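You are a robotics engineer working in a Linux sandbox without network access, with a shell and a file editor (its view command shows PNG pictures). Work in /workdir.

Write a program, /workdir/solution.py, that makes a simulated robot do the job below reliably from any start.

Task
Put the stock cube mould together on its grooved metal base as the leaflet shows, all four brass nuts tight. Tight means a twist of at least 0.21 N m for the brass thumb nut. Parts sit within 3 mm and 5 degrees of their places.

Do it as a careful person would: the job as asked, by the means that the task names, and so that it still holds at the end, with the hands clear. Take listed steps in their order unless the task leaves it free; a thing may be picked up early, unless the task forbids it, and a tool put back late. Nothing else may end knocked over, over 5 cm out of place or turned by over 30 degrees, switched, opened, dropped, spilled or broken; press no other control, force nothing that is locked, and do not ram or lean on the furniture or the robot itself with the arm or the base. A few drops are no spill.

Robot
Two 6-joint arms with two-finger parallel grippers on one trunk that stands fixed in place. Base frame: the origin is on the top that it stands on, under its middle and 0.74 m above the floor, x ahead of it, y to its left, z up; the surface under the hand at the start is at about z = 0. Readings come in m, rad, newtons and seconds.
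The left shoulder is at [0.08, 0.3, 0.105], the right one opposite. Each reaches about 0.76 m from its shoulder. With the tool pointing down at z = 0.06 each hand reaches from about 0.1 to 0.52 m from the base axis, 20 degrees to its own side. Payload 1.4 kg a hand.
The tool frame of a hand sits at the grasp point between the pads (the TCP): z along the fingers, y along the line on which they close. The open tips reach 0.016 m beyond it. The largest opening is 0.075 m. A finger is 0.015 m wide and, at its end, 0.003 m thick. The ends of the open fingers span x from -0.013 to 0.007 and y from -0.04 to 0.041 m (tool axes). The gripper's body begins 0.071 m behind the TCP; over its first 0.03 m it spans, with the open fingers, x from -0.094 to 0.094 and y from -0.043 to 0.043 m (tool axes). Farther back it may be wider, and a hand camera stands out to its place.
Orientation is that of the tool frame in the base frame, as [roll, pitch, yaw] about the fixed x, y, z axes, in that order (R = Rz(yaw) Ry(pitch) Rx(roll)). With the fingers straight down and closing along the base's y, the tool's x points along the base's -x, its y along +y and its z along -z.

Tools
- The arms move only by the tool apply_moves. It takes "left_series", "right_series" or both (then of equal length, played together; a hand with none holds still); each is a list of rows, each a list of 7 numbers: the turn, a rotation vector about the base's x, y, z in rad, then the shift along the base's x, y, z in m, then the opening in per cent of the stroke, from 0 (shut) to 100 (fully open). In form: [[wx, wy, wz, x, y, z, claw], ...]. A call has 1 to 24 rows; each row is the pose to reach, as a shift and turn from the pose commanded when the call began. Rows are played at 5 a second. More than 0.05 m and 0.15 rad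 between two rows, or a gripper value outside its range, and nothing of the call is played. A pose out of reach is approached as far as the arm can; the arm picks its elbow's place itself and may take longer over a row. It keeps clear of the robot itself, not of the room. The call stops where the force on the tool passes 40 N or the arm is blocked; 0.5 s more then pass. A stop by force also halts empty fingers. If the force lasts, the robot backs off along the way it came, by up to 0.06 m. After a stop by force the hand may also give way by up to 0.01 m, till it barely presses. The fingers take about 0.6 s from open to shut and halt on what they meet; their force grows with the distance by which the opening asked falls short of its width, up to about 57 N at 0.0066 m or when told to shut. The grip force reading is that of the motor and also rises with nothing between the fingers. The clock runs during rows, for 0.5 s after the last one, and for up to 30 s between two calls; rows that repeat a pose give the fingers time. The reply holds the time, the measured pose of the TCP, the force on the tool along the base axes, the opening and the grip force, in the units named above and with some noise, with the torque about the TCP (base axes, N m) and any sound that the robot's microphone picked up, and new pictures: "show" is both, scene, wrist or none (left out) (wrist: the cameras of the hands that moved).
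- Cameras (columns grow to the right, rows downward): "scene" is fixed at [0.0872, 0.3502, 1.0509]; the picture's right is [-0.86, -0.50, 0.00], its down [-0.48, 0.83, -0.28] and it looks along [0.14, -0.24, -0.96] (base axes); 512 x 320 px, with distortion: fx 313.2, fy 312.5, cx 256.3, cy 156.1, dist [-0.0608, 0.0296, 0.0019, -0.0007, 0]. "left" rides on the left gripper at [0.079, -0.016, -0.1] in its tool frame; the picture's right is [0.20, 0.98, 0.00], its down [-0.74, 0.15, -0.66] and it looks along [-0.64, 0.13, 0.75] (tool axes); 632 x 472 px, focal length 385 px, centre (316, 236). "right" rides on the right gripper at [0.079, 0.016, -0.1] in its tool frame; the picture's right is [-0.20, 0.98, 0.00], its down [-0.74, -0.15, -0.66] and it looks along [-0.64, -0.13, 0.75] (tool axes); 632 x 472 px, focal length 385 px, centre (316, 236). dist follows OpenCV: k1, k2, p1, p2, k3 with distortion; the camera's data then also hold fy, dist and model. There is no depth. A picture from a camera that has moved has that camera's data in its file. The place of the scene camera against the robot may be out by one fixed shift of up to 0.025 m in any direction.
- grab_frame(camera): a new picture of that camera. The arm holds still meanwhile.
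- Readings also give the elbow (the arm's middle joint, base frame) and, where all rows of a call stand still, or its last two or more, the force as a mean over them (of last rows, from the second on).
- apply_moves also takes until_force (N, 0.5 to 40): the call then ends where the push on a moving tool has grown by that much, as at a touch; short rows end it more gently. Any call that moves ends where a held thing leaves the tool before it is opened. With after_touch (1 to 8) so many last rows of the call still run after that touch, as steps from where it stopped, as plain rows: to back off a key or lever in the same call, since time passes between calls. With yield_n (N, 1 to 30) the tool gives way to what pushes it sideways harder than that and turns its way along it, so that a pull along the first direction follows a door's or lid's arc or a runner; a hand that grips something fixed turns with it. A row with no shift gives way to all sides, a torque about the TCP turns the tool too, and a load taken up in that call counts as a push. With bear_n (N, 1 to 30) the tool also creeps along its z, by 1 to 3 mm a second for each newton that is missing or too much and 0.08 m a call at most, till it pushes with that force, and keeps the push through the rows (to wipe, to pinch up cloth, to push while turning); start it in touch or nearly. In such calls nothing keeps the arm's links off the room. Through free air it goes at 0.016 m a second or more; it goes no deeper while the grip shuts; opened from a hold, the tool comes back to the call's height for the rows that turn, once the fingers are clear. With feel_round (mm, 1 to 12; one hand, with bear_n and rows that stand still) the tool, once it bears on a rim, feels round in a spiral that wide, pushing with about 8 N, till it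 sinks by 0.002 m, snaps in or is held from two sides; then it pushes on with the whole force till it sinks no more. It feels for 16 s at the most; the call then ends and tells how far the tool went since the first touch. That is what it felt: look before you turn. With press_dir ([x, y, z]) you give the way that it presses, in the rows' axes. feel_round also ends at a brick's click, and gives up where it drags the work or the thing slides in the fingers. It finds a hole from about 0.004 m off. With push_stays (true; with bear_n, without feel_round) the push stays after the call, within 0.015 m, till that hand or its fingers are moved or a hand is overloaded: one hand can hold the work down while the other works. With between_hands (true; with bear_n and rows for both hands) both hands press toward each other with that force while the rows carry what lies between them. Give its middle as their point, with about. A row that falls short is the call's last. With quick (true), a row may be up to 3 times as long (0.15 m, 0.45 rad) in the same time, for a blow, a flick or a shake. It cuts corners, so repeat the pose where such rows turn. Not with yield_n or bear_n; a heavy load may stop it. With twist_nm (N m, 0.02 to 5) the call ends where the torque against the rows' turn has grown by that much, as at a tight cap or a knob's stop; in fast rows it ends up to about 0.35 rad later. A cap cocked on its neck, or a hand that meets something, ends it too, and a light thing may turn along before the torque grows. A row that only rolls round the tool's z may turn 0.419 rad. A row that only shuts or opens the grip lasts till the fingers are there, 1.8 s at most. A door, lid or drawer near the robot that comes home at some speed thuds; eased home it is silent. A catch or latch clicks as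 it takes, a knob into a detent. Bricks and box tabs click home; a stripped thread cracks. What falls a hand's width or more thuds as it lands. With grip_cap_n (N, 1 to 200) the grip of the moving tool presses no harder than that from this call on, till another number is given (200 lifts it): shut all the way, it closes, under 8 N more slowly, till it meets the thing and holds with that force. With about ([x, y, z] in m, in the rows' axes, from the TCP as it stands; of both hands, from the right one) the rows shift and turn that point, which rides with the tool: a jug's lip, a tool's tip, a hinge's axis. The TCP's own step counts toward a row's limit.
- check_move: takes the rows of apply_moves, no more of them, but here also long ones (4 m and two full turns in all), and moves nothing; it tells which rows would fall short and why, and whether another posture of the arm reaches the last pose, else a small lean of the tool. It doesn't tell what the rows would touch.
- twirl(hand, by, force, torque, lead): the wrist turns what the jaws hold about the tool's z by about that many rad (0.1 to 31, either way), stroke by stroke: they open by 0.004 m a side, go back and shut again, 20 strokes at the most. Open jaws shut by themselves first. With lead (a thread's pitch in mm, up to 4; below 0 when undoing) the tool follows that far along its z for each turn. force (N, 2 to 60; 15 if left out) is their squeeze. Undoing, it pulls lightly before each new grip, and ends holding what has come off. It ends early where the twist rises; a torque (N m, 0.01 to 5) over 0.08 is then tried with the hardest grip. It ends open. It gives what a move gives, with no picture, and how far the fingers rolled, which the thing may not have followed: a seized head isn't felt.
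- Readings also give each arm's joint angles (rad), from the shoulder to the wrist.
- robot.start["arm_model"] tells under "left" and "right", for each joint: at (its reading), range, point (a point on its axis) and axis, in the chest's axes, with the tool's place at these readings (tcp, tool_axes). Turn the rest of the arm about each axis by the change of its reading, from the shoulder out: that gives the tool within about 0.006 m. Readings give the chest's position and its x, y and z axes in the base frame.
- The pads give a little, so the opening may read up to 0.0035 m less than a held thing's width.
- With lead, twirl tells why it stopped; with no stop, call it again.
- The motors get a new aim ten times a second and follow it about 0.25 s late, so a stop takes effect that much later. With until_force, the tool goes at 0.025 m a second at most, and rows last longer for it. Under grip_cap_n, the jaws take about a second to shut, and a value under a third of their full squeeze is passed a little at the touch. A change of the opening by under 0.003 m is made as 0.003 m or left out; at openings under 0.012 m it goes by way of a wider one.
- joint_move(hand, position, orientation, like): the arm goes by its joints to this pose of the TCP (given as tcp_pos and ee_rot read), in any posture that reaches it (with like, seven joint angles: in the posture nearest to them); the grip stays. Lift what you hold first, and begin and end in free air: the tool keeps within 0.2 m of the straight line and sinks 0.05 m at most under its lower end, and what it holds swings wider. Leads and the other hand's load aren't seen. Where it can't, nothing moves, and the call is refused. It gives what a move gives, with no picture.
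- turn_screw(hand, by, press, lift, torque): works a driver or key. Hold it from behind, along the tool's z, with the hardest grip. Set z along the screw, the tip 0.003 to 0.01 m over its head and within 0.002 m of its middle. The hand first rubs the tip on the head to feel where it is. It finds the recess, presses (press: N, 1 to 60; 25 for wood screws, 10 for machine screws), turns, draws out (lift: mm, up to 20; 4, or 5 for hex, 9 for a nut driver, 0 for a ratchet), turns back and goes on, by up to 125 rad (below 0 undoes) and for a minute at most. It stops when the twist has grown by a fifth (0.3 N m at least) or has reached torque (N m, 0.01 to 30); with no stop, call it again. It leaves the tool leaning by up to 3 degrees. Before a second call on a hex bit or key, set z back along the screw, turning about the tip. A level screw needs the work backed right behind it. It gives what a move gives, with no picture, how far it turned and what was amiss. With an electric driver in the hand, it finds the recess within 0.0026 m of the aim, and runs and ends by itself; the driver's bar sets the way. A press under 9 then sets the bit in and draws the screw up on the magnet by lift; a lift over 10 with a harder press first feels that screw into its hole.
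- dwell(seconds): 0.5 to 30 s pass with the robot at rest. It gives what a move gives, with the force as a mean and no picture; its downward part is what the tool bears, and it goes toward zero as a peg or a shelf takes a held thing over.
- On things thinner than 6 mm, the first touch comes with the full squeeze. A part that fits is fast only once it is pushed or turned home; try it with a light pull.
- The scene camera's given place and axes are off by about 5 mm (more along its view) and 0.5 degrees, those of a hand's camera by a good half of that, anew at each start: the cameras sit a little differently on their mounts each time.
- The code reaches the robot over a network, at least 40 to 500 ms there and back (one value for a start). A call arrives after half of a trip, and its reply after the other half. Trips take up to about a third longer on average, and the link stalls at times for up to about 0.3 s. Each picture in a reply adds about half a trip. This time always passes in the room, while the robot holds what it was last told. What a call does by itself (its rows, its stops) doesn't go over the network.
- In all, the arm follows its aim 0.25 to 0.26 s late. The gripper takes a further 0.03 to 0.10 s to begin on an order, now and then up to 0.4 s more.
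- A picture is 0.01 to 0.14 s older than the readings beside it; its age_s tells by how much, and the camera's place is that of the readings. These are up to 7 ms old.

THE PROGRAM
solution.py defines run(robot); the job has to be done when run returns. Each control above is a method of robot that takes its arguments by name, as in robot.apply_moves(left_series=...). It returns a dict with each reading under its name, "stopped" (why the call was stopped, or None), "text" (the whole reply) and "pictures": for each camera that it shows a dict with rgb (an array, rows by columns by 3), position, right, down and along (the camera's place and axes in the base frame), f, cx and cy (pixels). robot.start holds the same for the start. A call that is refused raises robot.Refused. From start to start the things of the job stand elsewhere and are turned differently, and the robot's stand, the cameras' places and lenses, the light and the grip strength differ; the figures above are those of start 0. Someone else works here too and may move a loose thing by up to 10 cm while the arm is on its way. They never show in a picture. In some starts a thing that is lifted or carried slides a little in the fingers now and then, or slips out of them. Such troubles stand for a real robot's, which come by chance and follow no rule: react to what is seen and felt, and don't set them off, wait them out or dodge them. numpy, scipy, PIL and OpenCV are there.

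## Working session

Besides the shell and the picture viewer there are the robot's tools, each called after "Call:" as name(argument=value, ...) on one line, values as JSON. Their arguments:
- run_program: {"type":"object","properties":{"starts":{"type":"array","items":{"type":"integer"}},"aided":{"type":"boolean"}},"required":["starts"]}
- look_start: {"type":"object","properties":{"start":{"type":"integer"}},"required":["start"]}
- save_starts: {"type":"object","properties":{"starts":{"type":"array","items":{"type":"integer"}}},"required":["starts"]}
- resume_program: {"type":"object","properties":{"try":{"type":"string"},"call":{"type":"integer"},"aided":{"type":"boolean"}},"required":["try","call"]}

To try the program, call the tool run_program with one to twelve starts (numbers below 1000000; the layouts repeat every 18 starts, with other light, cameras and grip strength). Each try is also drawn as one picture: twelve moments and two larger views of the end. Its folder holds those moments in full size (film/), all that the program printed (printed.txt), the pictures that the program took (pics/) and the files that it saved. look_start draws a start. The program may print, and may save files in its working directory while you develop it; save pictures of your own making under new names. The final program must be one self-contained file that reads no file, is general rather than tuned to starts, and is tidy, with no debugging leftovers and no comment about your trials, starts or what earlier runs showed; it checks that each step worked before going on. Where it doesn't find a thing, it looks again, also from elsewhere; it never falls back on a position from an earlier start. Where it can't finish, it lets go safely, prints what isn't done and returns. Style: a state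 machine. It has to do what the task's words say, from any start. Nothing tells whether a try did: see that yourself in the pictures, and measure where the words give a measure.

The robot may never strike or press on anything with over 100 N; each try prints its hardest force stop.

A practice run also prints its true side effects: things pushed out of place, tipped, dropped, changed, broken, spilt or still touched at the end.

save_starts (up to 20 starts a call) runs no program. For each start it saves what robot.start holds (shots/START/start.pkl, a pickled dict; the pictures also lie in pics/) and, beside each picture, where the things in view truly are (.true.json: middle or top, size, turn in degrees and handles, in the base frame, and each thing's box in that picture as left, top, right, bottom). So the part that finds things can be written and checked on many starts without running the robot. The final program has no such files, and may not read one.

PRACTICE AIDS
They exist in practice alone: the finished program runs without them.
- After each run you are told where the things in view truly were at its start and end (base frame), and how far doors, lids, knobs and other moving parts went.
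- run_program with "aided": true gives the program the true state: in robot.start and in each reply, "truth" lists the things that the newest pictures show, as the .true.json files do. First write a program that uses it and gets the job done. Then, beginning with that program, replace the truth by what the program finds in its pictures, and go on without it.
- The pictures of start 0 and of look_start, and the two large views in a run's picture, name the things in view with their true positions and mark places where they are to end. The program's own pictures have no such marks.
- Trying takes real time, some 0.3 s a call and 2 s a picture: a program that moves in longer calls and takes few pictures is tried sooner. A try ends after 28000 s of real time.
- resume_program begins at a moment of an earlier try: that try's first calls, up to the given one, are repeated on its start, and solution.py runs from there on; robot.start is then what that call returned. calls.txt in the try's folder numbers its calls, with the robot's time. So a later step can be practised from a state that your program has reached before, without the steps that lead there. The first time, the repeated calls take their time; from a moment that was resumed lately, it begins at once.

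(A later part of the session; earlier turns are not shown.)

```bash
cd /workdir; ls -R runs/003_start0; cat runs/003_start0/calls.txt | cut -c1-300; cut -c1-600 runs/003_start0/printed.txt | grep -v "^{'stopped\|^\[{" | head -120
```

```text
runs/003_start0:
calls.txt
film
film.png
pics
printed.txt
solution.py

runs/003_start0/film:
00_0s.png
01_0s.png
02_6s.png
03_6s.png
04_6s.png
05_12s.png
06_12s.png
07_12s.png
08_12s.png
09_12s.png
10_12s.png
11_12s.png

runs/003_start0/pics:
000_left.json
000_left.png
000_right.json
000_right.png
000_scene.json
000_scene.png
002_right.json
002_right.png
004_right.json
004_right.png
006_right.json
006_right.png
008_right.json
008_right.png
011_left.json
011_left.png
013_left.json
013_left.png
015_left.json
015_left.png
017_left.json
017_left.png
019_left.json
019_left.png
022_left.json
022_left.png
023_scene.json
023_scene.png
1 1.3 s joint_move
2 1.4 s grab_frame
3 2.4 s joint_move
4 2.5 s grab_frame
5 3.6 s joint_move
6 3.7 s grab_frame
7 4.8 s joint_move
8 4.9 s grab_frame
9 6.2 s joint_move
10 6.3 s grab_frame
11 6.5 s grab_frame
12 7.8 s joint_move
13 7.9 s grab_frame
14 9.3 s joint_move
15 9.3 s grab_frame
16 10.6 s joint_move
17 10.7 s grab_frame
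18 12.1 s joint_move
19 12.2 s grab_frame
20 12.3 s grab_frame
/workdir/runs/003_start0 ['.link', 'solution.py', 'printed.txt', 'pics'] ['Refused', 'start']
clock: 1.3
left_tcp_pos: [0.3981, 0.2942, 0.1253]
left_ee_rot: [-3.131, -0.007, -3.138]
left_force: [0.4, -0.2, 0.0]
left_ft_torque: [0.02, 0.03, 0.01]
left_opening: 0.075
left_grasp_force: 0.0
left_joint angles: [0.01, 0.44, 0.0, 1.286, 1.422, 1.56, 0.014]
left_elbow: [0.1931, 0.2992, 0.3442]
right_tcp_pos: [0.3602, -0.1164, 0.2479]
right_ee_rot: [3.124, 0.892, -2.632]
right_force: [0.8, 0.1, -0.2]
right_ft_torque: [0.02, 0.02, 0.06]
right_opening: 0.075
right_grasp_force: 0.0
right_joint angles: [0.553, -0.264, 0.0, 1.78, 0.733, 1.587, 0.026]
right_elbow: [0.0181, -0.3261, 0.3599]
chest position: [0.0001, -0.0, 0.105]
chest axes: [[1.0, 0.0, 0.0], [0.0, 1.0, 0.0], [0.0, 0.0, 1.0]]
taken
clock: 2.4
left_tcp_pos: [0.3981, 0.2943, 0.1252]
left_ee_rot: [-3.131, -0.007, -3.138]
left_force: [0.6, -0.2, 0.5]
left_ft_torque: [-0.01, 0.03, 0.02]
left_opening: 0.075
left_grasp_force: 0.0
left_joint angles: [0.01, 0.44, 0.0, 1.286, 1.422, 1.56, 0.014]
left_elbow: [0.1931, 0.2992, 0.3442]
right_tcp_pos: [0.4162, -0.0537, 0.2476]
right_ee_rot: [-3.141, 0.886, -2.637]
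right_force: [-3.0, -2.8, -2.9]
right_ft_torque: [-0.04, 0.03, 0.06]
right_opening: 0.075
right_grasp_force: 0.1
right_joint angles: [0.635, 0.045, 0.0, 1.506, 0.709, 1.672, 0.084]
right_elbow: [0.0861, -0.281, 0.3689]
chest position: [0.0001, -0.0, 0.105]
chest axes: [[1.0, 0.0, 0.0], [0.0, 1.0, 0.0], [0.0, 0.0, 1.0]]
taken
clock: 3.6
left_tcp_pos: [0.3982, 0.2937, 0.1251]
left_ee_rot: [-3.131, -0.007, -3.14]
left_force: [0.1, 0.2, 0.1]
left_ft_torque: [-0.01, 0.01, 0.0]
left_opening: 0.075
left_grasp_force: 0.0
left_joint angles: [0.01, 0.44, 0.0, 1.286, 1.422, 1.56, 0.014]
left_elbow: [0.193, 0.2981, 0.3439]
right_tcp_pos: [0.4205, -0.1466, 0.2193]
right_ee_rot: [-3.14, 0.892, -2.923]
right_force: [1.4, -0.6, -0.6]
right_ft_torque: [0.02, -0.01, 0.07]
right_opening: 0.075
right_grasp_force: 0.1
right_joint angles: [0.466, -0.127, 0.0, 1.785, 0.609, 1.765, 0.159]
right_elbow: [0.0479, -0.3061, 0.3669]
chest position: [0.0001, -0.0, 0.105]
chest axes: [[1.0, 0.0, 0.0], [0.0, 1.0, 0.0], [0.0, 0.0, 1.0]]
taken
clock: 4.8
left_tcp_pos: [0.3982, 0.2939, 0.1251]
left_ee_rot: [-3.131, -0.007, -3.138]
left_force: [-0.6, 0.5, -1.0]
left_ft_torque: [-0.01, -0.04, 0.02]
left_opening: 0.075
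left_grasp_force: 0.0
left_joint angles: [0.01, 0.44, 0.0, 1.286, 1.422, 1.56, 0.014]
left_elbow: [0.193, 0.299, 0.3439]
right_tcp_pos: [0.2987, -0.2512, 0.1792]
right_ee_rot: [-3.126, 0.008, -2.948]
right_force: [1.0, 0.3, -0.3]
right_ft_torque: [-0.05, 0.0, -0.05]
right_opening: 0.075
right_grasp_force: 0.0
right_joint angles: [0.209, 0.072, 0.0, 1.534, 1.527, 1.587, 0.016]
right_elbow: [0.0979, -0.2921, 0.3681]
chest position: [0.0001, -0.0, 0.105]
chest axes: [[1.0, 0.0, 0.0], [0.0, 1.0, 0.0], [0.0, 0.0, 1.0]]
taken
clock: 6.2
left_tcp_pos: [0.3996, 0.1697, 0.2545]
left_ee_rot: [-3.14, 0.904, 2.836]
left_force: [-0.3, 0.8, 0.4]
left_ft_torque: [-0.04, 0.01, -0.08]
left_opening: 0.075
left_grasp_force: 0.1
left_joint angles: [0.389, -0.223, 0.0, 1.731, 0.73, 1.634, 0.052]
left_elbow: [0.025, 0.3141, 0.363]
right_tcp_pos: [0.2988, -0.2517, 0.1791]
right_ee_rot: [-3.126, 0.007, -2.95]
right_force: [-1.4, -0.3, -1.2]
right_ft_torque: [-0.01, -0.03, 0.0]
right_opening: 0.075
right_grasp_force: 0.1
right_joint angles: [0.208, 0.072, 0.0, 1.534, 1.527, 1.587, 0.016]
right_elbow: [0.0979, -0.2921, 0.3681]
chest position: [0.0001, -0.0, 0.105]
chest axes: [[1.0, 0.0001, 0.0], [-0.0001, 1.0, 0.0], [0.0, 0.0, 1.0]]
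taken
refused it found no way there; nothing moved
taken
clock: 7.8
left_tcp_pos: [0.3613, 0.123, 0.1222]
left_ee_rot: [3.14, 0.016, -3.142]
left_force: [-4.0, 2.7, -2.6]
left_ft_torque: [0.0, -0.07, -0.05]
left_opening: 0.075
left_grasp_force: 0.0
left_joint angles: [0.478, 0.443, 0.0, 1.29, 1.395, 1.581, 0.478]
left_elbow: [0.178, 0.2392, 0.344]
right_tcp_pos: [0.2989, -0.2513, 0.1789]
right_ee_rot: [-3.131, 0.005, -2.948]
right_force: [-3.4, 0.1, -2.3]
right_ft_torque: [-0.06, -0.05, -0.05]
right_opening: 0.075
right_grasp_force: 0.0
right_joint angles: [0.208, 0.075, 0.0, 1.532, 1.529, 1.581, 0.012]
right_elbow: [0.099, -0.292, 0.3681]
```

View /workdir/runs/003_start0/film.png

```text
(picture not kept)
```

```bash
cd /workdir; cat > dev/mont.py <<'E'
import cv2, numpy as np, sys
# usage: mont.py out cols scale [r] files...
out,cols,scale=sys.argv[1],int(sys.argv[2]),float(sys.argv[3]); fs=sys.argv[4:]
rot=False
if fs[0]=='r': rot=True; fs=fs[1:]
ims=[]
for f in fs:
    im=cv2.imread(f)
    if rot: im=im[::-1,::-1].copy()
    im=cv2.resize(im,None,fx=scale,fy=scale,interpolation=cv2.INTER_CUBIC if scale>1 else cv2.INTER_AREA)
    cv2.putText(im,f.split('/')[-1][:-4],(4,14),0,0.5,(0,255,255),1); ims.append(im)
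h=max(i.shape[0] for i in ims); w=max(i.shape[1] for i in ims)
ims=[cv2.copyMakeBorder(i,0,h-i.shape[0],0,w-i.shape[1],0) for i in ims]
while len(ims)%cols: ims.append(np.zeros_like(ims[0]))
cv2.imwrite(out,np.vstack([np.hstack(ims[r:r+cols]) for r in range(0,len(ims),cols)]))
E
cd runs/003_start0/pics; python3 /workdir/dev/mont.py /workdir/dev/a.png 2 1 r 002_right.png 004_right.png 006_right.png 011_left.png;  python3 /workdir/dev/mont.py /workdir/dev/b.png 2 1 015_left.png 017_left.png 019_left.png 022_left.png
```

```text
(no output)
```

View /workdir/dev/a.png

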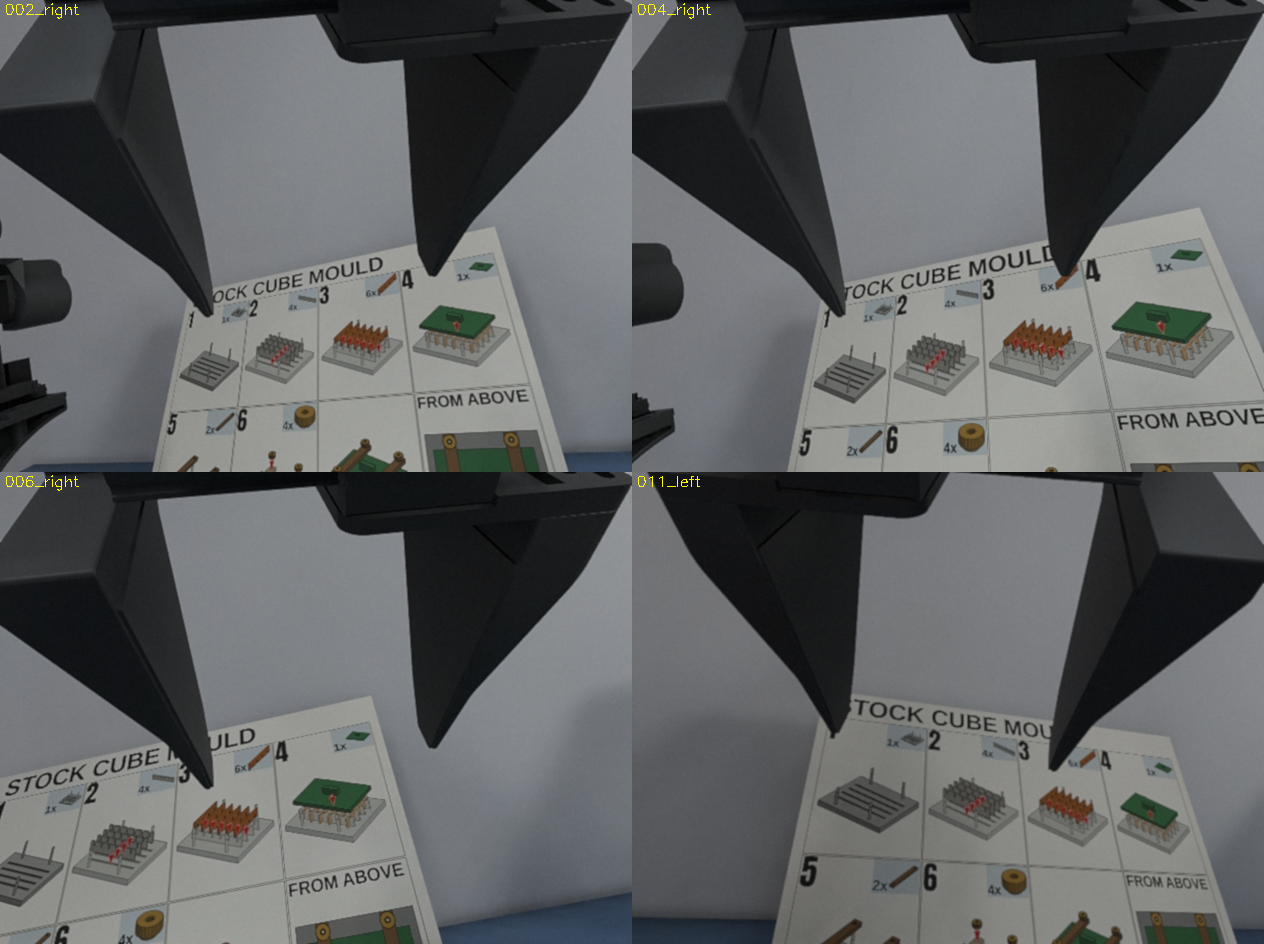

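View /workdir/dev/b.png

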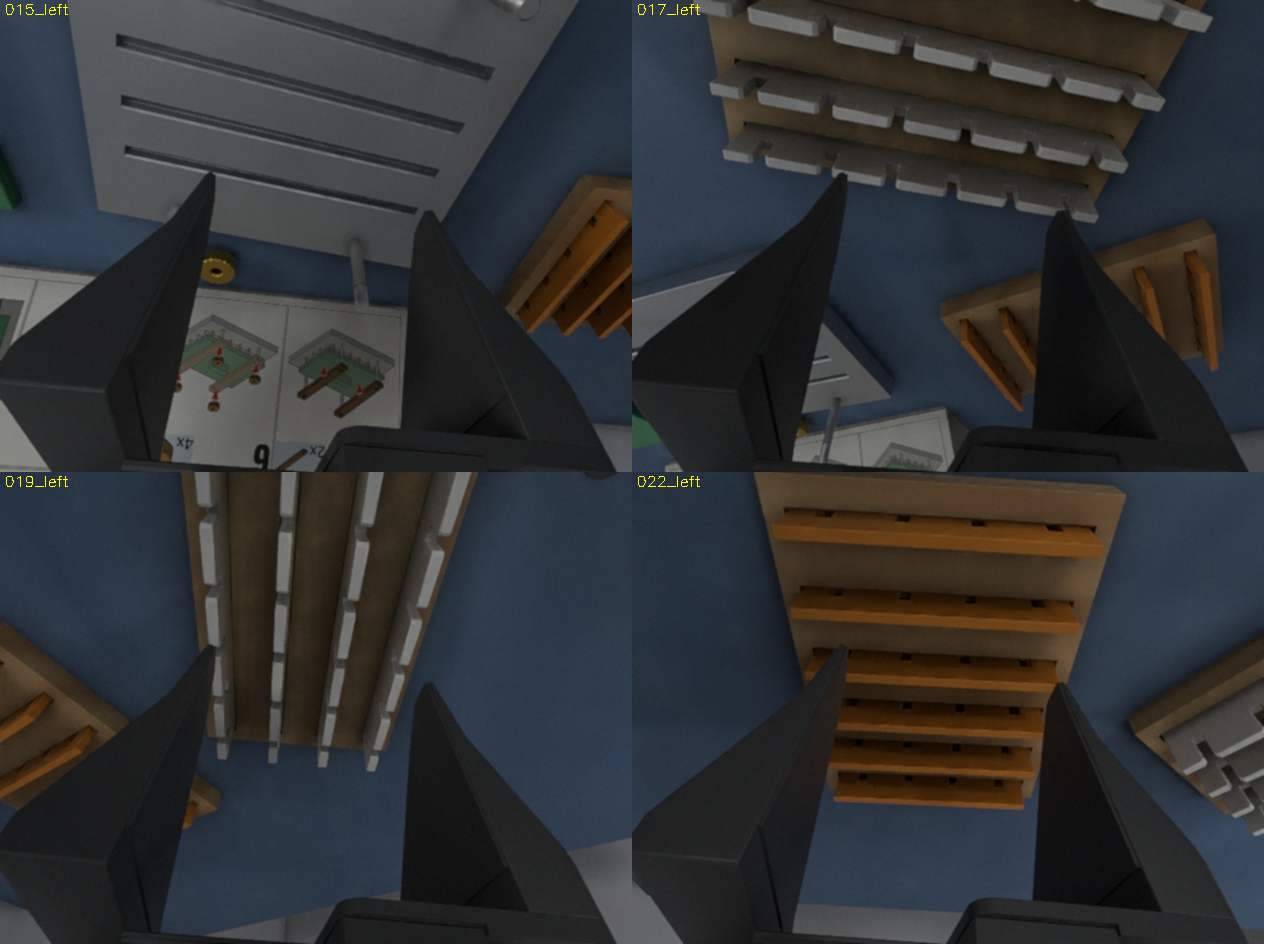

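```bash
cd /workdir; cat > dev/kin.py <<'E'
import numpy as np
from scipy.spatial.transform import Rotation as Rot
def rotv(w):
    w=np.asarray(w,float); t=np.linalg.norm(w)
    if t<1e-12: return np.eye(3)
    k=w/t; K=np.array([[0,-k[2],k[1]],[k[2],0,-k[0]],[-k[1],k[0],0]])
    return np.eye(3)+np.sin(t)*K+(1-np.cos(t))*K@K
def logr(R): return Rot.from_matrix(R).as_rotvec()
def pose(R,p):
    T=np.eye(4); T[:3,:3]=R; T[:3,3]=p; return T
def inv(T): return pose(T[:3,:3].T,-T[:3,:3].T@T[:3,3])
def down(yaw=0.0, pitch=0.0):
    return rotv([0,0,yaw])@rotv([0,-pitch,0])@np.diag([-1.,1,-1])
IDX=[0,1,3,4,5,6]
class Chain:
    def __init__(s,start,side):
        m=start['arm_model'][side]; c=np.array(start['chest position'])
        s.q0=np.array(m['at'])[IDX]; s.rng=np.array(m['range'])[IDX]
        s.pt=np.array(m['point'])[IDX]+c; ax=np.array(m['axis'])[IDX]; s.ax=ax/np.linalg.norm(ax,axis=1)[:,None]
        R=np.array(m['tool_axes']).T; u,_,v=np.linalg.svd(R); s.T0=pose(u@v,np.array(m['tcp'])+c)
    def fk(s,q,jac=False):
        R=np.eye(3); p=np.zeros(3); A=[];P=[]
        for i in range(6):
            A.append(R@s.ax[i]); P.append(R@s.pt[i]+p)
            Ri=rotv(s.ax[i]*(q[i]-s.q0[i])); p=p+R@(s.pt[i]-Ri@s.pt[i]); R=R@Ri
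        T=pose(R,p)@s.T0
        if not jac: return T
        A=np.array(A);P=np.array(P)
        return T,np.vstack([np.cross(A,T[:3,3]-P).T,A.T]),P
    def ik(s,T,q=None,n=40):
        if q is None:
            d=T[:2,3]-s.pt[0,:2]; q=s.q0.copy(); q[0]=np.arctan2(d[1],d[0])*s.ax[0,2]
            yaw=np.arctan2(-T[0,1],T[1,1]); q[5]=np.clip(((yaw-np.arctan2(d[1],d[0])+np.pi)%(2*np.pi)-np.pi)*s.ax[5,2],-2,2)
        for _ in range(n):
            F,J,_=s.fk(q,True); e=np.r_[T[:3,3]-F[:3,3],logr(T[:3,:3]@F[:3,:3].T)]
            if np.abs(e).max()<1e-6: break
            W=np.array([1,1,1,.3,.3,.3]); J=J*W[:,None]
            dq=np.linalg.solve(J.T@J+1e-4*np.eye(6),J.T@(e*W)); q=q+dq*min(1,0.5/np.abs(dq).max())
        return q,np.linalg.norm(e[:3])+0.3*np.linalg.norm(e[3:])
    def margin(s,q): return np.minimum(q-s.rng[:,0],s.rng[:,1]-q)
E
cat > dev/reach.py <<'E'
import sys; sys.path.insert(0,'dev')
from kin import *
import pickle
s=pickle.load(open('shots/0/start.pkl','rb'))
c=Chain(s,'left')
print(c.fk(c.q0).round(3))
for z in [0.02,0.05,0.1,0.15,0.2]:
  for pitch in [0,0.2,0.4,0.6,0.8]:
    ok=[]
    for x in np.arange(0.06,0.85,0.01):
        q,e=c.ik(pose(down(0,pitch),[x,0.3,z]))
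        if e<1e-3 and c.margin(q).min()>0.03: ok.append(x-0.06)
    print(z,pitch,np.round(ok[:1]+ok[-1:],2))
E
python3 dev/reach.py
```

```text
[[-1.    -0.004 -0.007  0.398]
 [-0.004  1.    -0.011  0.294]
 [ 0.007 -0.011 -1.     0.125]
 [ 0.     0.     0.     1.   ]]
0.02 0 [0.01 0.46]
0.02 0.2 [0.01 0.51]
0.02 0.4 [0.03 0.56]
0.02 0.6 [0.08 0.61]
0.02 0.8 [0.14 0.66]
0.05 0 [0.01 0.44]
0.05 0.2 [0.02 0.5 ]
0.05 0.4 [0.03 0.55]
0.05 0.6 [0.06 0.6 ]
0.05 0.8 [0.12 0.65]
0.1 0 [0.05 0.4 ]
0.1 0.2 [0.04 0.47]
0.1 0.4 [0.04 0.53]
0.1 0.6 [0.04 0.58]
0.1 0.8 [0.08 0.64]
0.15 0 [0.12 0.33]
0.15 0.2 [0.09 0.43]
0.15 0.4 [0.07 0.5 ]
0.15 0.6 [0.06 0.56]
0.15 0.8 [0.05 0.61]
0.2 0 []
0.2 0.2 [0.17 0.35]
0.2 0.4 [0.11 0.46]
0.2 0.6 [0.08 0.52]
0.2 0.8 [0.06 0.58]
```

```bash
cd /workdir; cat > dev/rec.py <<'E'
"""Development wrapper: logs every call and reply to log.pkl (pictures as files)."""
import pickle, time, cv2, os, numpy as np
class Rec:
    def __init__(s,robot):
        s._r=robot; s.Refused=robot.Refused; s.start=robot.start; s._n=0; s._f=open('log.pkl','wb'); os.makedirs('im',exist_ok=True)
        s._log('start',{},robot.start,0)
    def _log(s,name,kw,r,dt):
        r=dict(r); pics={}
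        for c,p in (r.get('pictures') or {}).items():
            p=dict(p); f=f'im/{s._n:04d}_{c}.png'; cv2.imwrite(f,p.pop('rgb')[:,:,::-1],[cv2.IMWRITE_PNG_COMPRESSION,1]); p['file']=f; pics[c]=p
        r['pictures']=pics
        pickle.dump((s._n,name,kw,r,dt),s._f); s._f.flush(); s._n+=1
    def note(s,tag,**kw):
        pickle.dump((s._n-1,'note',dict(tag=tag,**kw),{},0),s._f); s._f.flush()
    def __getattr__(s,name):
        def call(**kw):
            t=time.time()
            try: r=getattr(s._r,name)(**kw)
            except s.Refused as e:
                s._log(name,kw,{'refused':str(e)},time.time()-t); raise
            s._log(name,kw,r,time.time()-t); return r
        return call
def load(d):
    out=[]
    with open(d+'/log.pkl','rb') as f:
        while True:
            try: out.append(pickle.load(f))
            except EOFError: break
    return out
def picture(d,p):
    p=dict(p); p['rgb']=cv2.imread(d+'/'+p['file'])[:,:,::-1].copy(); return p
E
cat > solution.py <<'E'
import sys; sys.path.insert(0,'/workdir/dev')
from kin import *
from rec import Rec
def run(robot):
    robot=Rec(robot)
    ch={h:Chain(robot.start,h) for h in('left','right')}
    def jm(h,p,R):
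        q,e=ch[h].ik(pose(R,p))
        if e>1e-3 or ch[h].margin(q).min()<0.0: print('noik',h,p,e,q.round(2)); return False
        try:
            r=robot.joint_move(hand=h,position=list(map(float,p)),orientation=Rot.from_matrix(R).as_euler('xyz').tolist()); return True
        except robot.Refused as e:
            print('refused',p,e); return False
    def look(h,tgt,yaw,pitch,z,ang=0.45):
        R=down(yaw,pitch); d=R@np.array([-np.sin(ang),0,np.cos(ang)]); c=R@np.array([0.079,0,-0.1])
        t=(tgt[2]-z-c[2])/d[2]; p=np.array(tgt)-d*t-c
        if jm(h,p,R): robot.grab_frame(camera=h)
    B=[0.371,0.114,0.016]
    for yaw,pitch,z in [(-0.5,0.3,0.2),(0,0.2,0.17),(-0.5,0.1,0.14),(-1.0,0.2,0.16),(-1.6,0.2,0.15),(-1.6,0.0,0.12),(-1.6,0.6,0.12),(-0.5,0.7,0.12),(0,0.7,0.12),(0.8,0.1,0.13),(1.2,0.0,0.12),(-2.0,0.1,0.13)]:
        look('left',B,yaw,pitch,z)
    for yaw,pitch,z in [(-0.1,0.6,0.15),(0.0,0.5,0.12)]:
        for y in (0.15,0.05):
            look('left',[0.62,y,0.10],yaw,pitch,z,0.5)
    jm('left',[0.35,0.3,0.16],down(0,0.2))
    for yaw,pitch,z in [(0.9,0.1,0.15),(0.9,0.0,0.09),(-0.6,0.0,0.15),(-0.6,0.0,0.08),(0.2,0.1,0.1),(-0.6,0.5,0.08)]:
        look('left',[0.226,0.383,0.03],yaw,pitch,z)
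    for yaw,pitch,z in [(0,0.1,0.13),(0,0.1,0.08),(0.8,0.1,0.1),(1.5,0.0,0.1),(1.0,0.6,0.08),(0,0.6,0.08)]:
        look('left',[0.454,0.405,0.03],yaw,pitch,z)
    for yaw,pitch,z in [(0,0.2,0.15),(0.5,0.1,0.09),(1.5,0.1,0.1),(1.2,0.7,0.08),(0.2,0.7,0.07)]:
        look('right',[0.409,-0.16,0.02],yaw,pitch,z)
    for yaw,pitch,z in [(0,0.0,0.1),(1.4,0.0,0.08),(0.7,0.5,0.06)]:
        look('right',[0.272,-0.346,0.01],yaw,pitch,z)
    for yaw,pitch,z in [(0.5,0.0,0.08),(0.5,0.0,0.04),(0.7,0.6,0.04)]:
        look('right',[0.281,-0.148,0.01],yaw,pitch,z)
    jm('right',[0.33,-0.3,0.1],down(0,0.1))
    for ax in range(3):
        for sgn in (1,-1,1):
            for k in range(10):
                d=[0.]*6; d[3+ax]=0.001*sgn
                r=robot.apply_moves(right_series=[d+[100]])
    print(r['text'])
E
```

```text
(no output)
```

Call:
run_program(starts=[0])

```text
start 0: the program ran to its end; ended at 123 s after 164 calls; force stops 0; side effects: none; picture: runs/004_start0/film.png
truly, at the start (base frame, m): mould base middle [0.371, 0.114, 0.039], turned -95.0 degrees; long slat middle [0.19, 0.41, 0.025], turned -126.0 degrees; long slat middle [0.214, 0.392, 0.025], turned -126.0 degrees; long slat middle [0.238, 0.375, 0.025], turned -126.0 degrees; long slat middle [0.263, 0.357, 0.025], turned -126.0 degrees; cross slat middle [0.451, 0.484, 0.021], turned 2.0 degrees; cross slat middle [0.452, 0.452, 0.021], turned 2.0 degrees; cross slat middle [0.454, 0.421, 0.021], turned 2.0 degrees; cross slat middle [0.455, 0.389, 0.021], turned 2.0 degrees; cross slat middle [0.456, 0.357, 0.021], turned 2.0 degrees; cross slat middle [0.457, 0.325, 0.021], turned 2.0 degrees; mould lid middle [0.409, -0.16, 0.018], turned -89.0 degrees; clamp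 bar middle [0.272, -0.346, 0.006], turned -10.0 degrees; clamp bar middle [0.157, -0.202, 0.006], turned -84.0 degrees; brass thumb nut middle [0.508, 0.071, 0.008], turned -82.0 degrees; brass thumb nut middle [0.281, -0.148, 0.008], turned -86.0 degrees
truly, at the end (base frame, m): mould base middle [0.371, 0.114, 0.039], turned -95.0 degrees; long slat middle [0.19, 0.41, 0.025], turned -126.0 degrees; long slat middle [0.214, 0.392, 0.025], turned -126.0 degrees; long slat middle [0.238, 0.375, 0.025], turned -126.0 degrees; long slat middle [0.263, 0.357, 0.025], turned -126.0 degrees; cross slat middle [0.451, 0.484, 0.021], turned 2.0 degrees; cross slat middle [0.452, 0.452, 0.021], turned 2.0 degrees; cross slat middle [0.454, 0.421, 0.021], turned 2.0 degrees; cross slat middle [0.455, 0.389, 0.021], turned 2.0 degrees; cross slat middle [0.456, 0.357, 0.021], turned 2.0 degrees; cross slat middle [0.457, 0.325, 0.021], turned 2.0 degrees; mould lid middle [0.409, -0.16, 0.018], turned -89.0 degrees; clamp bar middle [0.272, -0.346, 0.006], turned -10.0 degrees; clamp bar middle [0.157, -0.202, 0.006], turned -84.0 degrees; brass thumb nut middle [0.508, 0.071, 0.008], turned -82.0 degrees; brass thumb nut middle [0.281, -0.148, 0.008], turned -86.0 degrees
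noik left [0.56916595 0.05510042 0.15      ] 0.01153245693558695 [0.49 0.94 0.44 1.2  1.79 0.32]
noik left [0.62843426 0.15       0.12      ] 0.05168518199386462 [0.28 1.08 0.29 1.27 1.7  0.24]
noik left [0.62843426 0.05       0.12      ] 0.08651786501991768 [0.44 1.11 0.29 1.25 1.78 0.39]
clock: 123.1
left_tcp_pos: [0.4215, 0.4048, 0.077]
left_ee_rot: [-3.138, 0.581, -3.129]
left_force: [2.7, 0.5, 0.2]
left_ft_torque: [0.02, 0.07, 0.02]
left_opening: 0.075
left_grasp_force: 0.0
left_joint angles: [-0.328, 0.082, 0.0, 1.991, 0.511, 1.395, -0.269]
left_elbow: [0.099, 0.3131, 0.3679]
right_tcp_pos: [0.339, -0.2895, 0.1076]
right_ee_rot: [3.133, 0.101, -3.138]
right_force: [-2.1, 0.6, -2.1]
right_ft_torque: [0.03, -0.05, 0.0]
right_opening: 0.075
right_grasp_force: 0.0
right_joint angles: [0.03, 0.103, 0.0, 1.775, 1.162, 1.566, 0.026]
right_elbow: [0.1071, -0.2989, 0.3678]
right joints allow a turn about the tool's z of: [2.094, -2.094]
chest position: [0.0001, -0.0, 0.105]
chest axes: [[1.0, 0.0, 0.0], [0.0, 1.0, 0.0], [0.0, 0.0, 1.0]]
```

```bash
cd /workdir; cat > dev/t1.py <<'E'
import sys; sys.path.insert(0,'dev')
from rec import *
L=load(sys.argv[1])
import collections
t=collections.defaultdict(list)
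for n,name,kw,r,dt in L: t[name].append(dt)
for k,v in t.items(): print(k,len(v),np.mean(v))
for n,name,kw,r,dt in L:
    if name=='apply_moves': print(n,kw['right_series'][0][3:6],r['right_tcp_pos'],r['right_ee_rot'],r['right_force'],r['right_joint angles'])
print(r.keys())
E
python3 dev/t1.py runs/004_start0 | tr -d '[],' | cut -c1-150; ls runs/004_start0/im | tr '\n' ' '
```

```text
start 1 0.0
joint_move 38 0.7335832809147081
grab_frame 36 0.5343287587165833
apply_moves 90 0.478268133269416
75 0.001 0.0 0.0 0.3304 -0.2991 0.0999 3.136 0.106 -3.138 0.3 1.0 -0.6 0.002 0.066 0.0 1.843 1.126 1.566 -0.003
76 0.001 0.0 0.0 0.3304 -0.299 0.0998 3.136 0.105 -3.138 -1.6 0.4 0.2 0.002 0.068 0.0 1.843 1.126 1.566 -0.003
77 0.001 0.0 0.0 0.3309 -0.2988 0.0994 3.136 0.103 -3.136 -3.0 0.1 -0.6 0.002 0.072 0.0 1.84 1.126 1.566 -0.002
78 0.001 0.0 0.0 0.3321 -0.2984 0.0996 3.136 0.103 -3.136 -3.8 -0.3 -1.9 0.003 0.077 0.0 1.834 1.127 1.566 -0.002
79 0.001 0.0 0.0 0.3336 -0.2987 0.0995 3.136 0.103 -3.136 -2.4 0.4 -1.4 0.002 0.082 0.0 1.829 1.127 1.566 -0.003
80 0.001 0.0 0.0 0.3344 -0.2988 0.0992 3.136 0.103 -3.138 -2.3 0.9 -0.8 0.002 0.086 0.0 1.826 1.127 1.566 -0.003
81 0.001 0.0 0.0 0.3351 -0.2986 0.0992 3.136 0.103 -3.136 -3.3 0.8 -2.0 0.002 0.087 0.0 1.824 1.127 1.566 -0.002
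82 0.001 0.0 0.0 0.3366 -0.2988 0.1001 3.136 0.105 -3.136 -2.7 -0.8 -1.0 0.002 0.091 0.0 1.817 1.129 1.566 -0.003
83 0.001 0.0 0.0 0.3374 -0.2985 0.1 3.136 0.105 -3.136 -1.9 0.6 -0.6 0.002 0.094 0.0 1.813 1.129 1.566 -0.002
84 0.001 0.0 0.0 0.3388 -0.2988 0.0997 3.136 0.105 -3.136 -3.0 1.0 -1.5 0.002 0.101 0.0 1.806 1.129 1.566 -0.003
85 -0.001 0.0 0.0 0.3388 -0.2984 0.0997 3.136 0.105 -3.136 -1.3 -0.4 -1.1 0.003 0.099 0.0 1.808 1.129 1.566 -0.002
86 -0.001 0.0 0.0 0.3388 -0.2985 0.0997 3.136 0.105 -3.136 -0.8 -1.1 -0.2 0.002 0.099 0.0 1.808 1.129 1.566 -0.003
87 -0.001 0.0 0.0 0.3387 -0.2985 0.0996 3.136 0.105 -3.136 0.5 -0.4 -0.4 0.002 0.099 0.0 1.808 1.129 1.566 -0.002
88 -0.001 0.0 0.0 0.3387 -0.2986 0.0996 3.136 0.105 -3.136 -0.1 -0.1 1.2 0.002 0.099 0.0 1.808 1.129 1.566 -0.003
89 -0.001 0.0 0.0 0.3378 -0.2985 0.0991 3.136 0.103 -3.136 1.7 -0.8 0.3 0.002 0.099 0.0 1.812 1.127 1.566 -0.002
90 -0.001 0.0 0.0 0.3376 -0.2984 0.0989 3.136 0.103 -3.136 2.9 0.3 0.1 0.003 0.099 0.0 1.812 1.127 1.566 -0.002
91 -0.001 0.0 0.0 0.3365 -0.2985 0.0983 3.136 0.1 -3.136 3.0 0.3 1.4 0.002 0.098 0.0 1.817 1.127 1.566 -0.003
92 -0.001 0.0 0.0 0.3346 -0.2988 0.0982 3.136 0.097 -3.136 3.6 0.3 0.6 0.002 0.091 0.0 1.826 1.127 1.566 -0.003
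93 -0.001 0.0 0.0 0.334 -0.2987 0.0983 3.136 0.1 -3.136 4.2 0.4 0.9 0.002 0.087 0.0 1.827 1.127 1.566 -0.002
94 -0.001 0.0 0.0 0.334 -0.2987 0.0983 3.136 0.1 -3.136 0.9 0.3 0.7 0.002 0.087 0.0 1.827 1.127 1.566 -0.002
95 0.001 0.0 0.0 0.334 -0.2987 0.0983 3.136 0.1 -3.136 2.6 -0.3 0.6 0.002 0.087 0.0 1.827 1.127 1.566 -0.002
96 0.001 0.0 0.0 0.334 -0.2986 0.0983 3.136 0.1 -3.136 0.3 -0.3 -0.6 0.002 0.087 0.0 1.827 1.127 1.566 -0.002
97 0.001 0.0 0.0 0.334 -0.2989 0.0984 3.136 0.1 -3.136 -0.1 -0.6 0.1 0.002 0.087 0.0 1.827 1.127 1.566 -0.003
98 0.001 0.0 0.0 0.3341 -0.2988 0.0984 3.136 0.1 -3.136 -0.9 -0.2 -0.5 0.002 0.087 0.0 1.827 1.127 1.566 -0.003
99 0.001 0.0 0.0 0.3341 -0.2986 0.0985 3.136 0.1 -3.136 -1.5 0.3 -0.2 0.003 0.089 0.0 1.826 1.127 1.566 -0.003
100 0.001 0.0 0.0 0.3342 -0.2986 0.0986 3.136 0.1 -3.136 -1.5 0.0 -0.9 0.003 0.089 0.0 1.826 1.129 1.566 -0.002
101 0.001 0.0 0.0 0.3363 -0.2986 0.1005 3.136 0.105 -3.136 -1.7 -0.7 -1.1 0.002 0.091 0.0 1.815 1.131 1.566 -0.003
102 0.001 0.0 0.0 0.3371 -0.2985 0.1004 3.136 0.105 -3.136 -1.5 0.3 -1.4 0.002 0.094 0.0 1.812 1.131 1.566 -0.002
103 0.001 0.0 0.0 0.3379 -0.2983 0.1004 3.136 0.105 -3.136 -2.2 0.5 -1.0 0.002 0.096 0.0 1.81 1.131 1.566 -0.002
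104 0.001 0.0 0.0 0.3385 -0.2983 0.1 3.136 0.103 -3.136 -3.8 0.0 -2.2 0.003 0.101 0.0 1.806 1.131 1.566 -0.002
105 0.0 0.001 0.0 0.3384 -0.2984 0.0999 3.136 0.103 -3.136 -2.1 -0.8 0.1 0.003 0.101 0.0 1.806 1.131 1.566 -0.002
106 0.0 0.001 0.0 0.3384 -0.298 0.0999 3.137 0.103 -3.135 -2.1 0.0 -1.3 0.003 0.101 0.0 1.806 1.131 1.566 -0.002
107 0.0 0.001 0.0 0.3385 -0.2977 0.0996 3.137 0.103 -3.135 -2.3 -0.3 -1.2 0.005 0.101 0.0 1.806 1.131 1.566 -0.002
108 0.0 0.001 0.0 0.3384 -0.2967 0.0996 3.136 0.103 -3.136 -1.6 -0.6 -1.1 0.009 0.101 0.0 1.806 1.131 1.566 0.002
109 0.0 0.001 0.0 0.3384 -0.2957 0.0997 3.136 0.103 -3.136 -2.3 -0.2 -0.3 0.012 0.101 0.0 1.806 1.131 1.566 0.007
110 0.0 0.001 0.0 0.3386 -0.2947 0.0997 3.135 0.103 -3.135 -2.1 0.4 -1.0 0.014 0.101 0.0 1.806 1.131 1.566 0.009
111 0.0 0.001 0.0 0.3385 -0.2936 0.0995 3.135 0.103 -3.135 -1.8 0.3 -0.8 0.017 0.101 0.0 1.806 1.131 1.566 0.01
112 0.0 0.001 0.0 0.3384 -0.2924 0.0998 3.135 0.103 -3.136 -2.9 -0.9 -1.3 0.021 0.101 0.0 1.806 1.131 1.566 0.016
113 0.0 0.001 0.0 0.3383 -0.2915 0.0999 3.135 0.103 -3.136 -2.7 -0.4 -0.9 0.024 0.101 0.0 1.806 1.131 1.566 0.019
114 0.0 0.001 0.0 0.3383 -0.2903 0.0998 3.133 0.103 -3.136 -2.5 -0.1 -1.2 0.028 0.101 0.0 1.806 1.131 1.566 0.023
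115 0.0 -0.001 0.0 0.3383 -0.2904 0.0998 3.133 0.103 -3.136 -2.3 -0.7 -1.4 0.028 0.101 0.0 1.806 1.131 1.566 0.023
116 0.0 -0.001 0.0 0.3383 -0.2908 0.0998 3.133 0.103 -3.138 -2.3 0.2 -0.5 0.026 0.101 0.0 1.806 1.131 1.566 0.021
117 0.0 -0.001 0.0 0.3384 -0.2915 0.0998 3.133 0.103 -3.14 -2.2 0.2 -1.0 0.024 0.101 0.0 1.806 1.131 1.566 0.021
118 0.0 -0.001 0.0 0.3384 -0.2917 0.0998 3.133 0.103 -3.14 -1.9 0.9 -0.4 0.023 0.101 0.0 1.806 1.131 1.566 0.021
119 0.0 -0.001 0.0 0.3385 -0.2929 0.0998 3.134 0.103 3.14 -2.1 0.4 -0.2 0.019 0.101 0.0 1.806 1.131 1.566 0.021
120 0.0 -0.001 0.0 0.3385 -0.2929 0.0998 3.134 0.103 3.14 -1.1 0.6 -0.2 0.019 0.101 0.0 1.806 1.131 1.566 0.021
121 0.0 -0.001 0.0 0.3384 -0.2942 0.0997 3.134 0.103 3.138 -1.3 0.5 -1.3 0.014 0.101 0.0 1.806 1.131 1.566 0.019
122 0.0 -0.001 0.0 0.3385 -0.2952 0.0997 3.134 0.103 3.137 -2.0 0.1 -0.6 0.01 0.101 0.0 1.806 1.131 1.566 0.016
123 0.0 -0.001 0.0 0.3386 -0.2968 0.0998 3.134 0.103 3.138 -1.1 -0.4 -0.7 0.007 0.101 0.0 1.806 1.131 1.566 0.01
124 0.0 -0.001 0.0 0.3387 -0.2977 0.0996 3.134 0.101 3.138 -2.0 0.0 -0.6 0.005 0.103 0.0 1.806 1.133 1.566 0.009
125 0.0 0.001 0.0 0.3387 -0.2974 0.0996 3.134 0.101 3.138 -1.9 0.1 0.0 0.005 0.101 0.0 1.806 1.131 1.566 0.009
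126 0.0 0.001 0.0 0.3385 -0.2968 0.0996 3.134 0.101 3.139 -1.7 -0.2 -0.5 0.007 0.103 0.0 1.806 1.133 1.566 0.009
127 0.0 0.001 0.0 0.3385 -0.2965 0.0997 3.135 0.101 -3.141 -1.8 -0.9 -1.2 0.009 0.101 0.0 1.806 1.131 1.566 0.009
128 0.0 0.001 0.0 0.3385 -0.2963 0.0997 3.135 0.101 -3.141 -0.9 -0.2 -0.3 0.009 0.103 0.0 1.806 1.131 1.566 0.009
129 0.0 0.001 0.0 0.3386 -0.2952 0.0998 3.135 0.101 -3.138 -2.2 -0.5 -1.6 0.012 0.103 0.0 1.806 1.133 1.566 0.01
130 0.0 0.001 0.0 0.3384 -0.2943 0.0995 3.135 0.101 -3.136 -0.9 -0.2 -1.3 0.016 0.103 0.0 1.806 1.133 1.566 0.01
131 0.0 0.001 0.0 0.3383 -0.2932 0.0998 3.135 0.101 -3.136 -1.8 -1.3 -0.5 0.019 0.103 0.0 1.806 1.133 1.566 0.014
132 0.0 0.001 0.0 0.3384 -0.2921 0.0998 3.135 0.101 -3.136 -1.5 -0.4 -0.9 0.023 0.103 0.0 1.806 1.133 1.566 0.016
133 0.0 0.001 0.0 0.3386 -0.2912 0.0998 3.135 0.101 -3.136 -2.8 0.2 -0.8 0.026 0.103 0.0 1.806 1.133 1.566 0.019
134 0.0 0.001 0.0 0.3384 -0.2899 0.0998 3.133 0.101 -3.136 -1.0 -0.6 -0.4 0.03 0.103 0.0 1.806 1.133 1.566 0.023
135 0.0 0.0 0.001 0.3385 -0.2899 0.1 3.133 0.101 -3.136 -1.8 -1.4 -1.6 0.028 0.101 0.0 1.805 1.133 1.566 0.023
136 0.0 0.0 0.001 0.339 -0.2901 0.1009 3.133 0.103 -3.136 -2.2 -0.2 -0.6 0.028 0.101 0.0 1.801 1.134 1.566 0.023
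137 0.0 0.0 0.001 0.3399 -0.29 0.1023 3.133 0.107 -3.137 -2.4 0.5 -0.9 0.028 0.103 0.0 1.794 1.138 1.566 0.023
138 0.0 0.0 0.001 0.3395 -0.2898 0.1024 3.133 0.105 -3.137 -1.5 -0.2 -1.2 0.03 0.101 0.0 1.794 1.14 1.566 0.024
139 0.0 0.0 0.001 0.3394 -0.2899 0.1035 3.133 0.105 -3.137 -2.1 -1.0 -0.7 0.03 0.101 0.0 1.791 1.143 1.566 0.024
140 0.0 0.0 0.001 0.3394 -0.2899 0.1046 3.133 0.103 -3.138 -2.5 -0.1 -2.0 0.03 0.101 0.0 1.787 1.15 1.566 0.024
141 0.0 0.0 0.001 0.3398 -0.2896 0.1065 3.133 0.105 -3.138 -2.8 -0.2 -2.0 0.03 0.103 0.0 1.778 1.155 1.566 0.026
142 0.0 0.0 0.001 0.3396 -0.2897 0.1066 3.133 0.105 -3.138 -2.9 0.1 0.3 0.03 0.103 0.0 1.778 1.155 1.566 0.024
143 0.0 0.0 0.001 0.3396 -0.2899 0.1074 3.133 0.103 -3.138 -2.2 -0.9 -1.9 0.03 0.101 0.0 1.775 1.161 1.566 0.024
144 0.0 0.0 0.001 0.3393 -0.2898 0.1083 3.133 0.103 -3.138 -2.8 0.1 -0.6 0.03 0.101 0.0 1.773 1.164 1.566 0.024
145 0.0 0.0 -0.001 0.3393 -0.2898 0.1083 3.133 0.103 -3.138 -1.6 0.0 -1.0 0.03 0.101 0.0 1.773 1.164 1.566 0.024
146 0.0 0.0 -0.001 0.3393 -0.2898 0.1083 3.133 0.103 -3.138 -2.0 -0.1 -0.9 0.03 0.101 0.0 1.773 1.164 1.566 0.024
147 0.0 0.0 -0.001 0.3393 -0.2898 0.1082 3.133 0.103 -3.138 -0.9 -0.5 0.0 0.03 0.101 0.0 1.773 1.164 1.566 0.024
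148 0.0 0.0 -0.001 0.3394 -0.2897 0.1081 3.133 0.103 -3.138 -0.8 -0.4 0.1 0.03 0.103 0.0 1.773 1.164 1.566 0.024
149 0.0 0.0 -0.001 0.3394 -0.2897 0.1081 3.133 0.103 -3.138 0.6 -0.3 0.5 0.03 0.103 0.0 1.773 1.162 1.566 0.024
150 0.0 0.0 -0.001 0.3393 -0.2893 0.1072 3.133 0.103 -3.138 0.6 0.1 0.8 0.03 0.103 0.0 1.775 1.161 1.566 0.026
151 0.0 0.0 -0.001 0.3393 -0.2891 0.1068 3.133 0.103 -3.138 2.0 -1.6 2.4 0.031 0.103 0.0 1.777 1.159 1.566 0.026
152 0.0 0.0 -0.001 0.3394 -0.2896 0.1057 3.133 0.103 -3.138 -0.3 -0.1 0.8 0.03 0.103 0.0 1.782 1.154 1.566 0.026
153 0.0 0.0 -0.001 0.3396 -0.2895 0.1046 3.133 0.105 -3.138 0.4 0.3 0.6 0.03 0.103 0.0 1.785 1.15 1.566 0.026
154 0.0 0.0 -0.001 0.3398 -0.2895 0.1041 3.133 0.105 -3.138 0.2 -1.0 1.4 0.03 0.103 0.0 1.787 1.145 1.566 0.026
155 0.0 0.0 0.001 0.3398 -0.2895 0.1042 3.133 0.105 -3.138 -0.3 0.2 0.3 0.03 0.103 0.0 1.787 1.147 1.566 0.026
156 0.0 0.0 0.001 0.3398 -0.2896 0.1042 3.133 0.105 -3.138 -0.2 -0.5 0.4 0.03 0.103 0.0 1.787 1.147 1.566 0.026
157 0.0 0.0 0.001 0.3398 -0.2895 0.1043 3.133 0.105 -3.138 -2.3 -0.4 -1.3 0.03 0.103 0.0 1.787 1.147 1.566 0.026
158 0.0 0.0 0.001 0.3398 -0.2895 0.1043 3.133 0.105 -3.138 -2.5 -0.7 -0.9 0.03 0.103 0.0 1.787 1.147 1.566 0.026
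159 0.0 0.0 0.001 0.3396 -0.2895 0.1046 3.133 0.105 -3.138 -1.6 -0.7 -1.5 0.03 0.103 0.0 1.785 1.148 1.566 0.026
160 0.0 0.0 0.001 0.3395 -0.2895 0.1046 3.133 0.105 -3.138 -1.7 -0.7 -1.4 0.03 0.103 0.0 1.785 1.148 1.566 0.026
161 0.0 0.0 0.001 0.3393 -0.2895 0.1055 3.133 0.103 -3.138 -1.1 0.3 -0.5 0.03 0.103 0.0 1.782 1.152 1.566 0.026
162 0.0 0.0 0.001 0.3391 -0.2895 0.1064 3.133 0.101 -3.138 -1.0 -0.6 -1.6 0.03 0.103 0.0 1.78 1.157 1.566 0.026
163 0.0 0.0 0.001 0.339 -0.2895 0.1076 3.133 0.101 -3.138 -1.3 -0.6 -1.6 0.03 0.103 0.0 1.775 1.164 1.566 0.026
164 0.0 0.0 0.001 0.339 -0.2895 0.1076 3.133 0.101 -3.138 -2.1 0.6 -2.1 0.03 0.103 0.0 1.775 1.162 1.566 0.026
dict_keys('stopped' 'text' 'clock' 'left_tcp_pos' 'left_ee_rot' 'left_force' 'left_ft_torque' 'left_opening' 'left_grasp_force' 'left_joint angles' 'l
0000_left.png 0000_right.png 0000_scene.png 0002_left.png 0004_left.png 0006_left.png 0008_left.png 0010_left.png 0012_left.png 0014_left.png 0016_left.png 0018_left.png 0020_left.png 0022_left.png 0024_left.png 0026_left.png 0029_left.png 0031_left.png 0033_left.png 0035_left.png 0037_left.png 0039_left.png 0041_left.png 0043_left.png 0045_left.png 0047_left.png 0049_left.png 0051_left.png 0053_right.png 0055_right.png 0057_right.png 0059_right.png 0061_right.png 0063_right.png 0065_right.png 0067_right.png 0069_right.png 0071_right.png 0073_right.png 
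```

```bash
cd /workdir/runs/004_start0/im; M="python3 /workdir/dev/mont.py"; $M /workdir/dev/a.png 3 0.8 0002_left.png 0004_left.png 0006_left.png 0010_left.png 0012_left.png 0014_left.png 0016_left.png 0020_left.png 0026_left.png; $M /workdir/dev/b.png 3 0.8 0053_right.png 0055_right.png 0059_right.png 0061_right.png 0063_right.png 0065_right.png 0067_right.png 0071_right.png 0073_right.png
```

```text
(no output)
```

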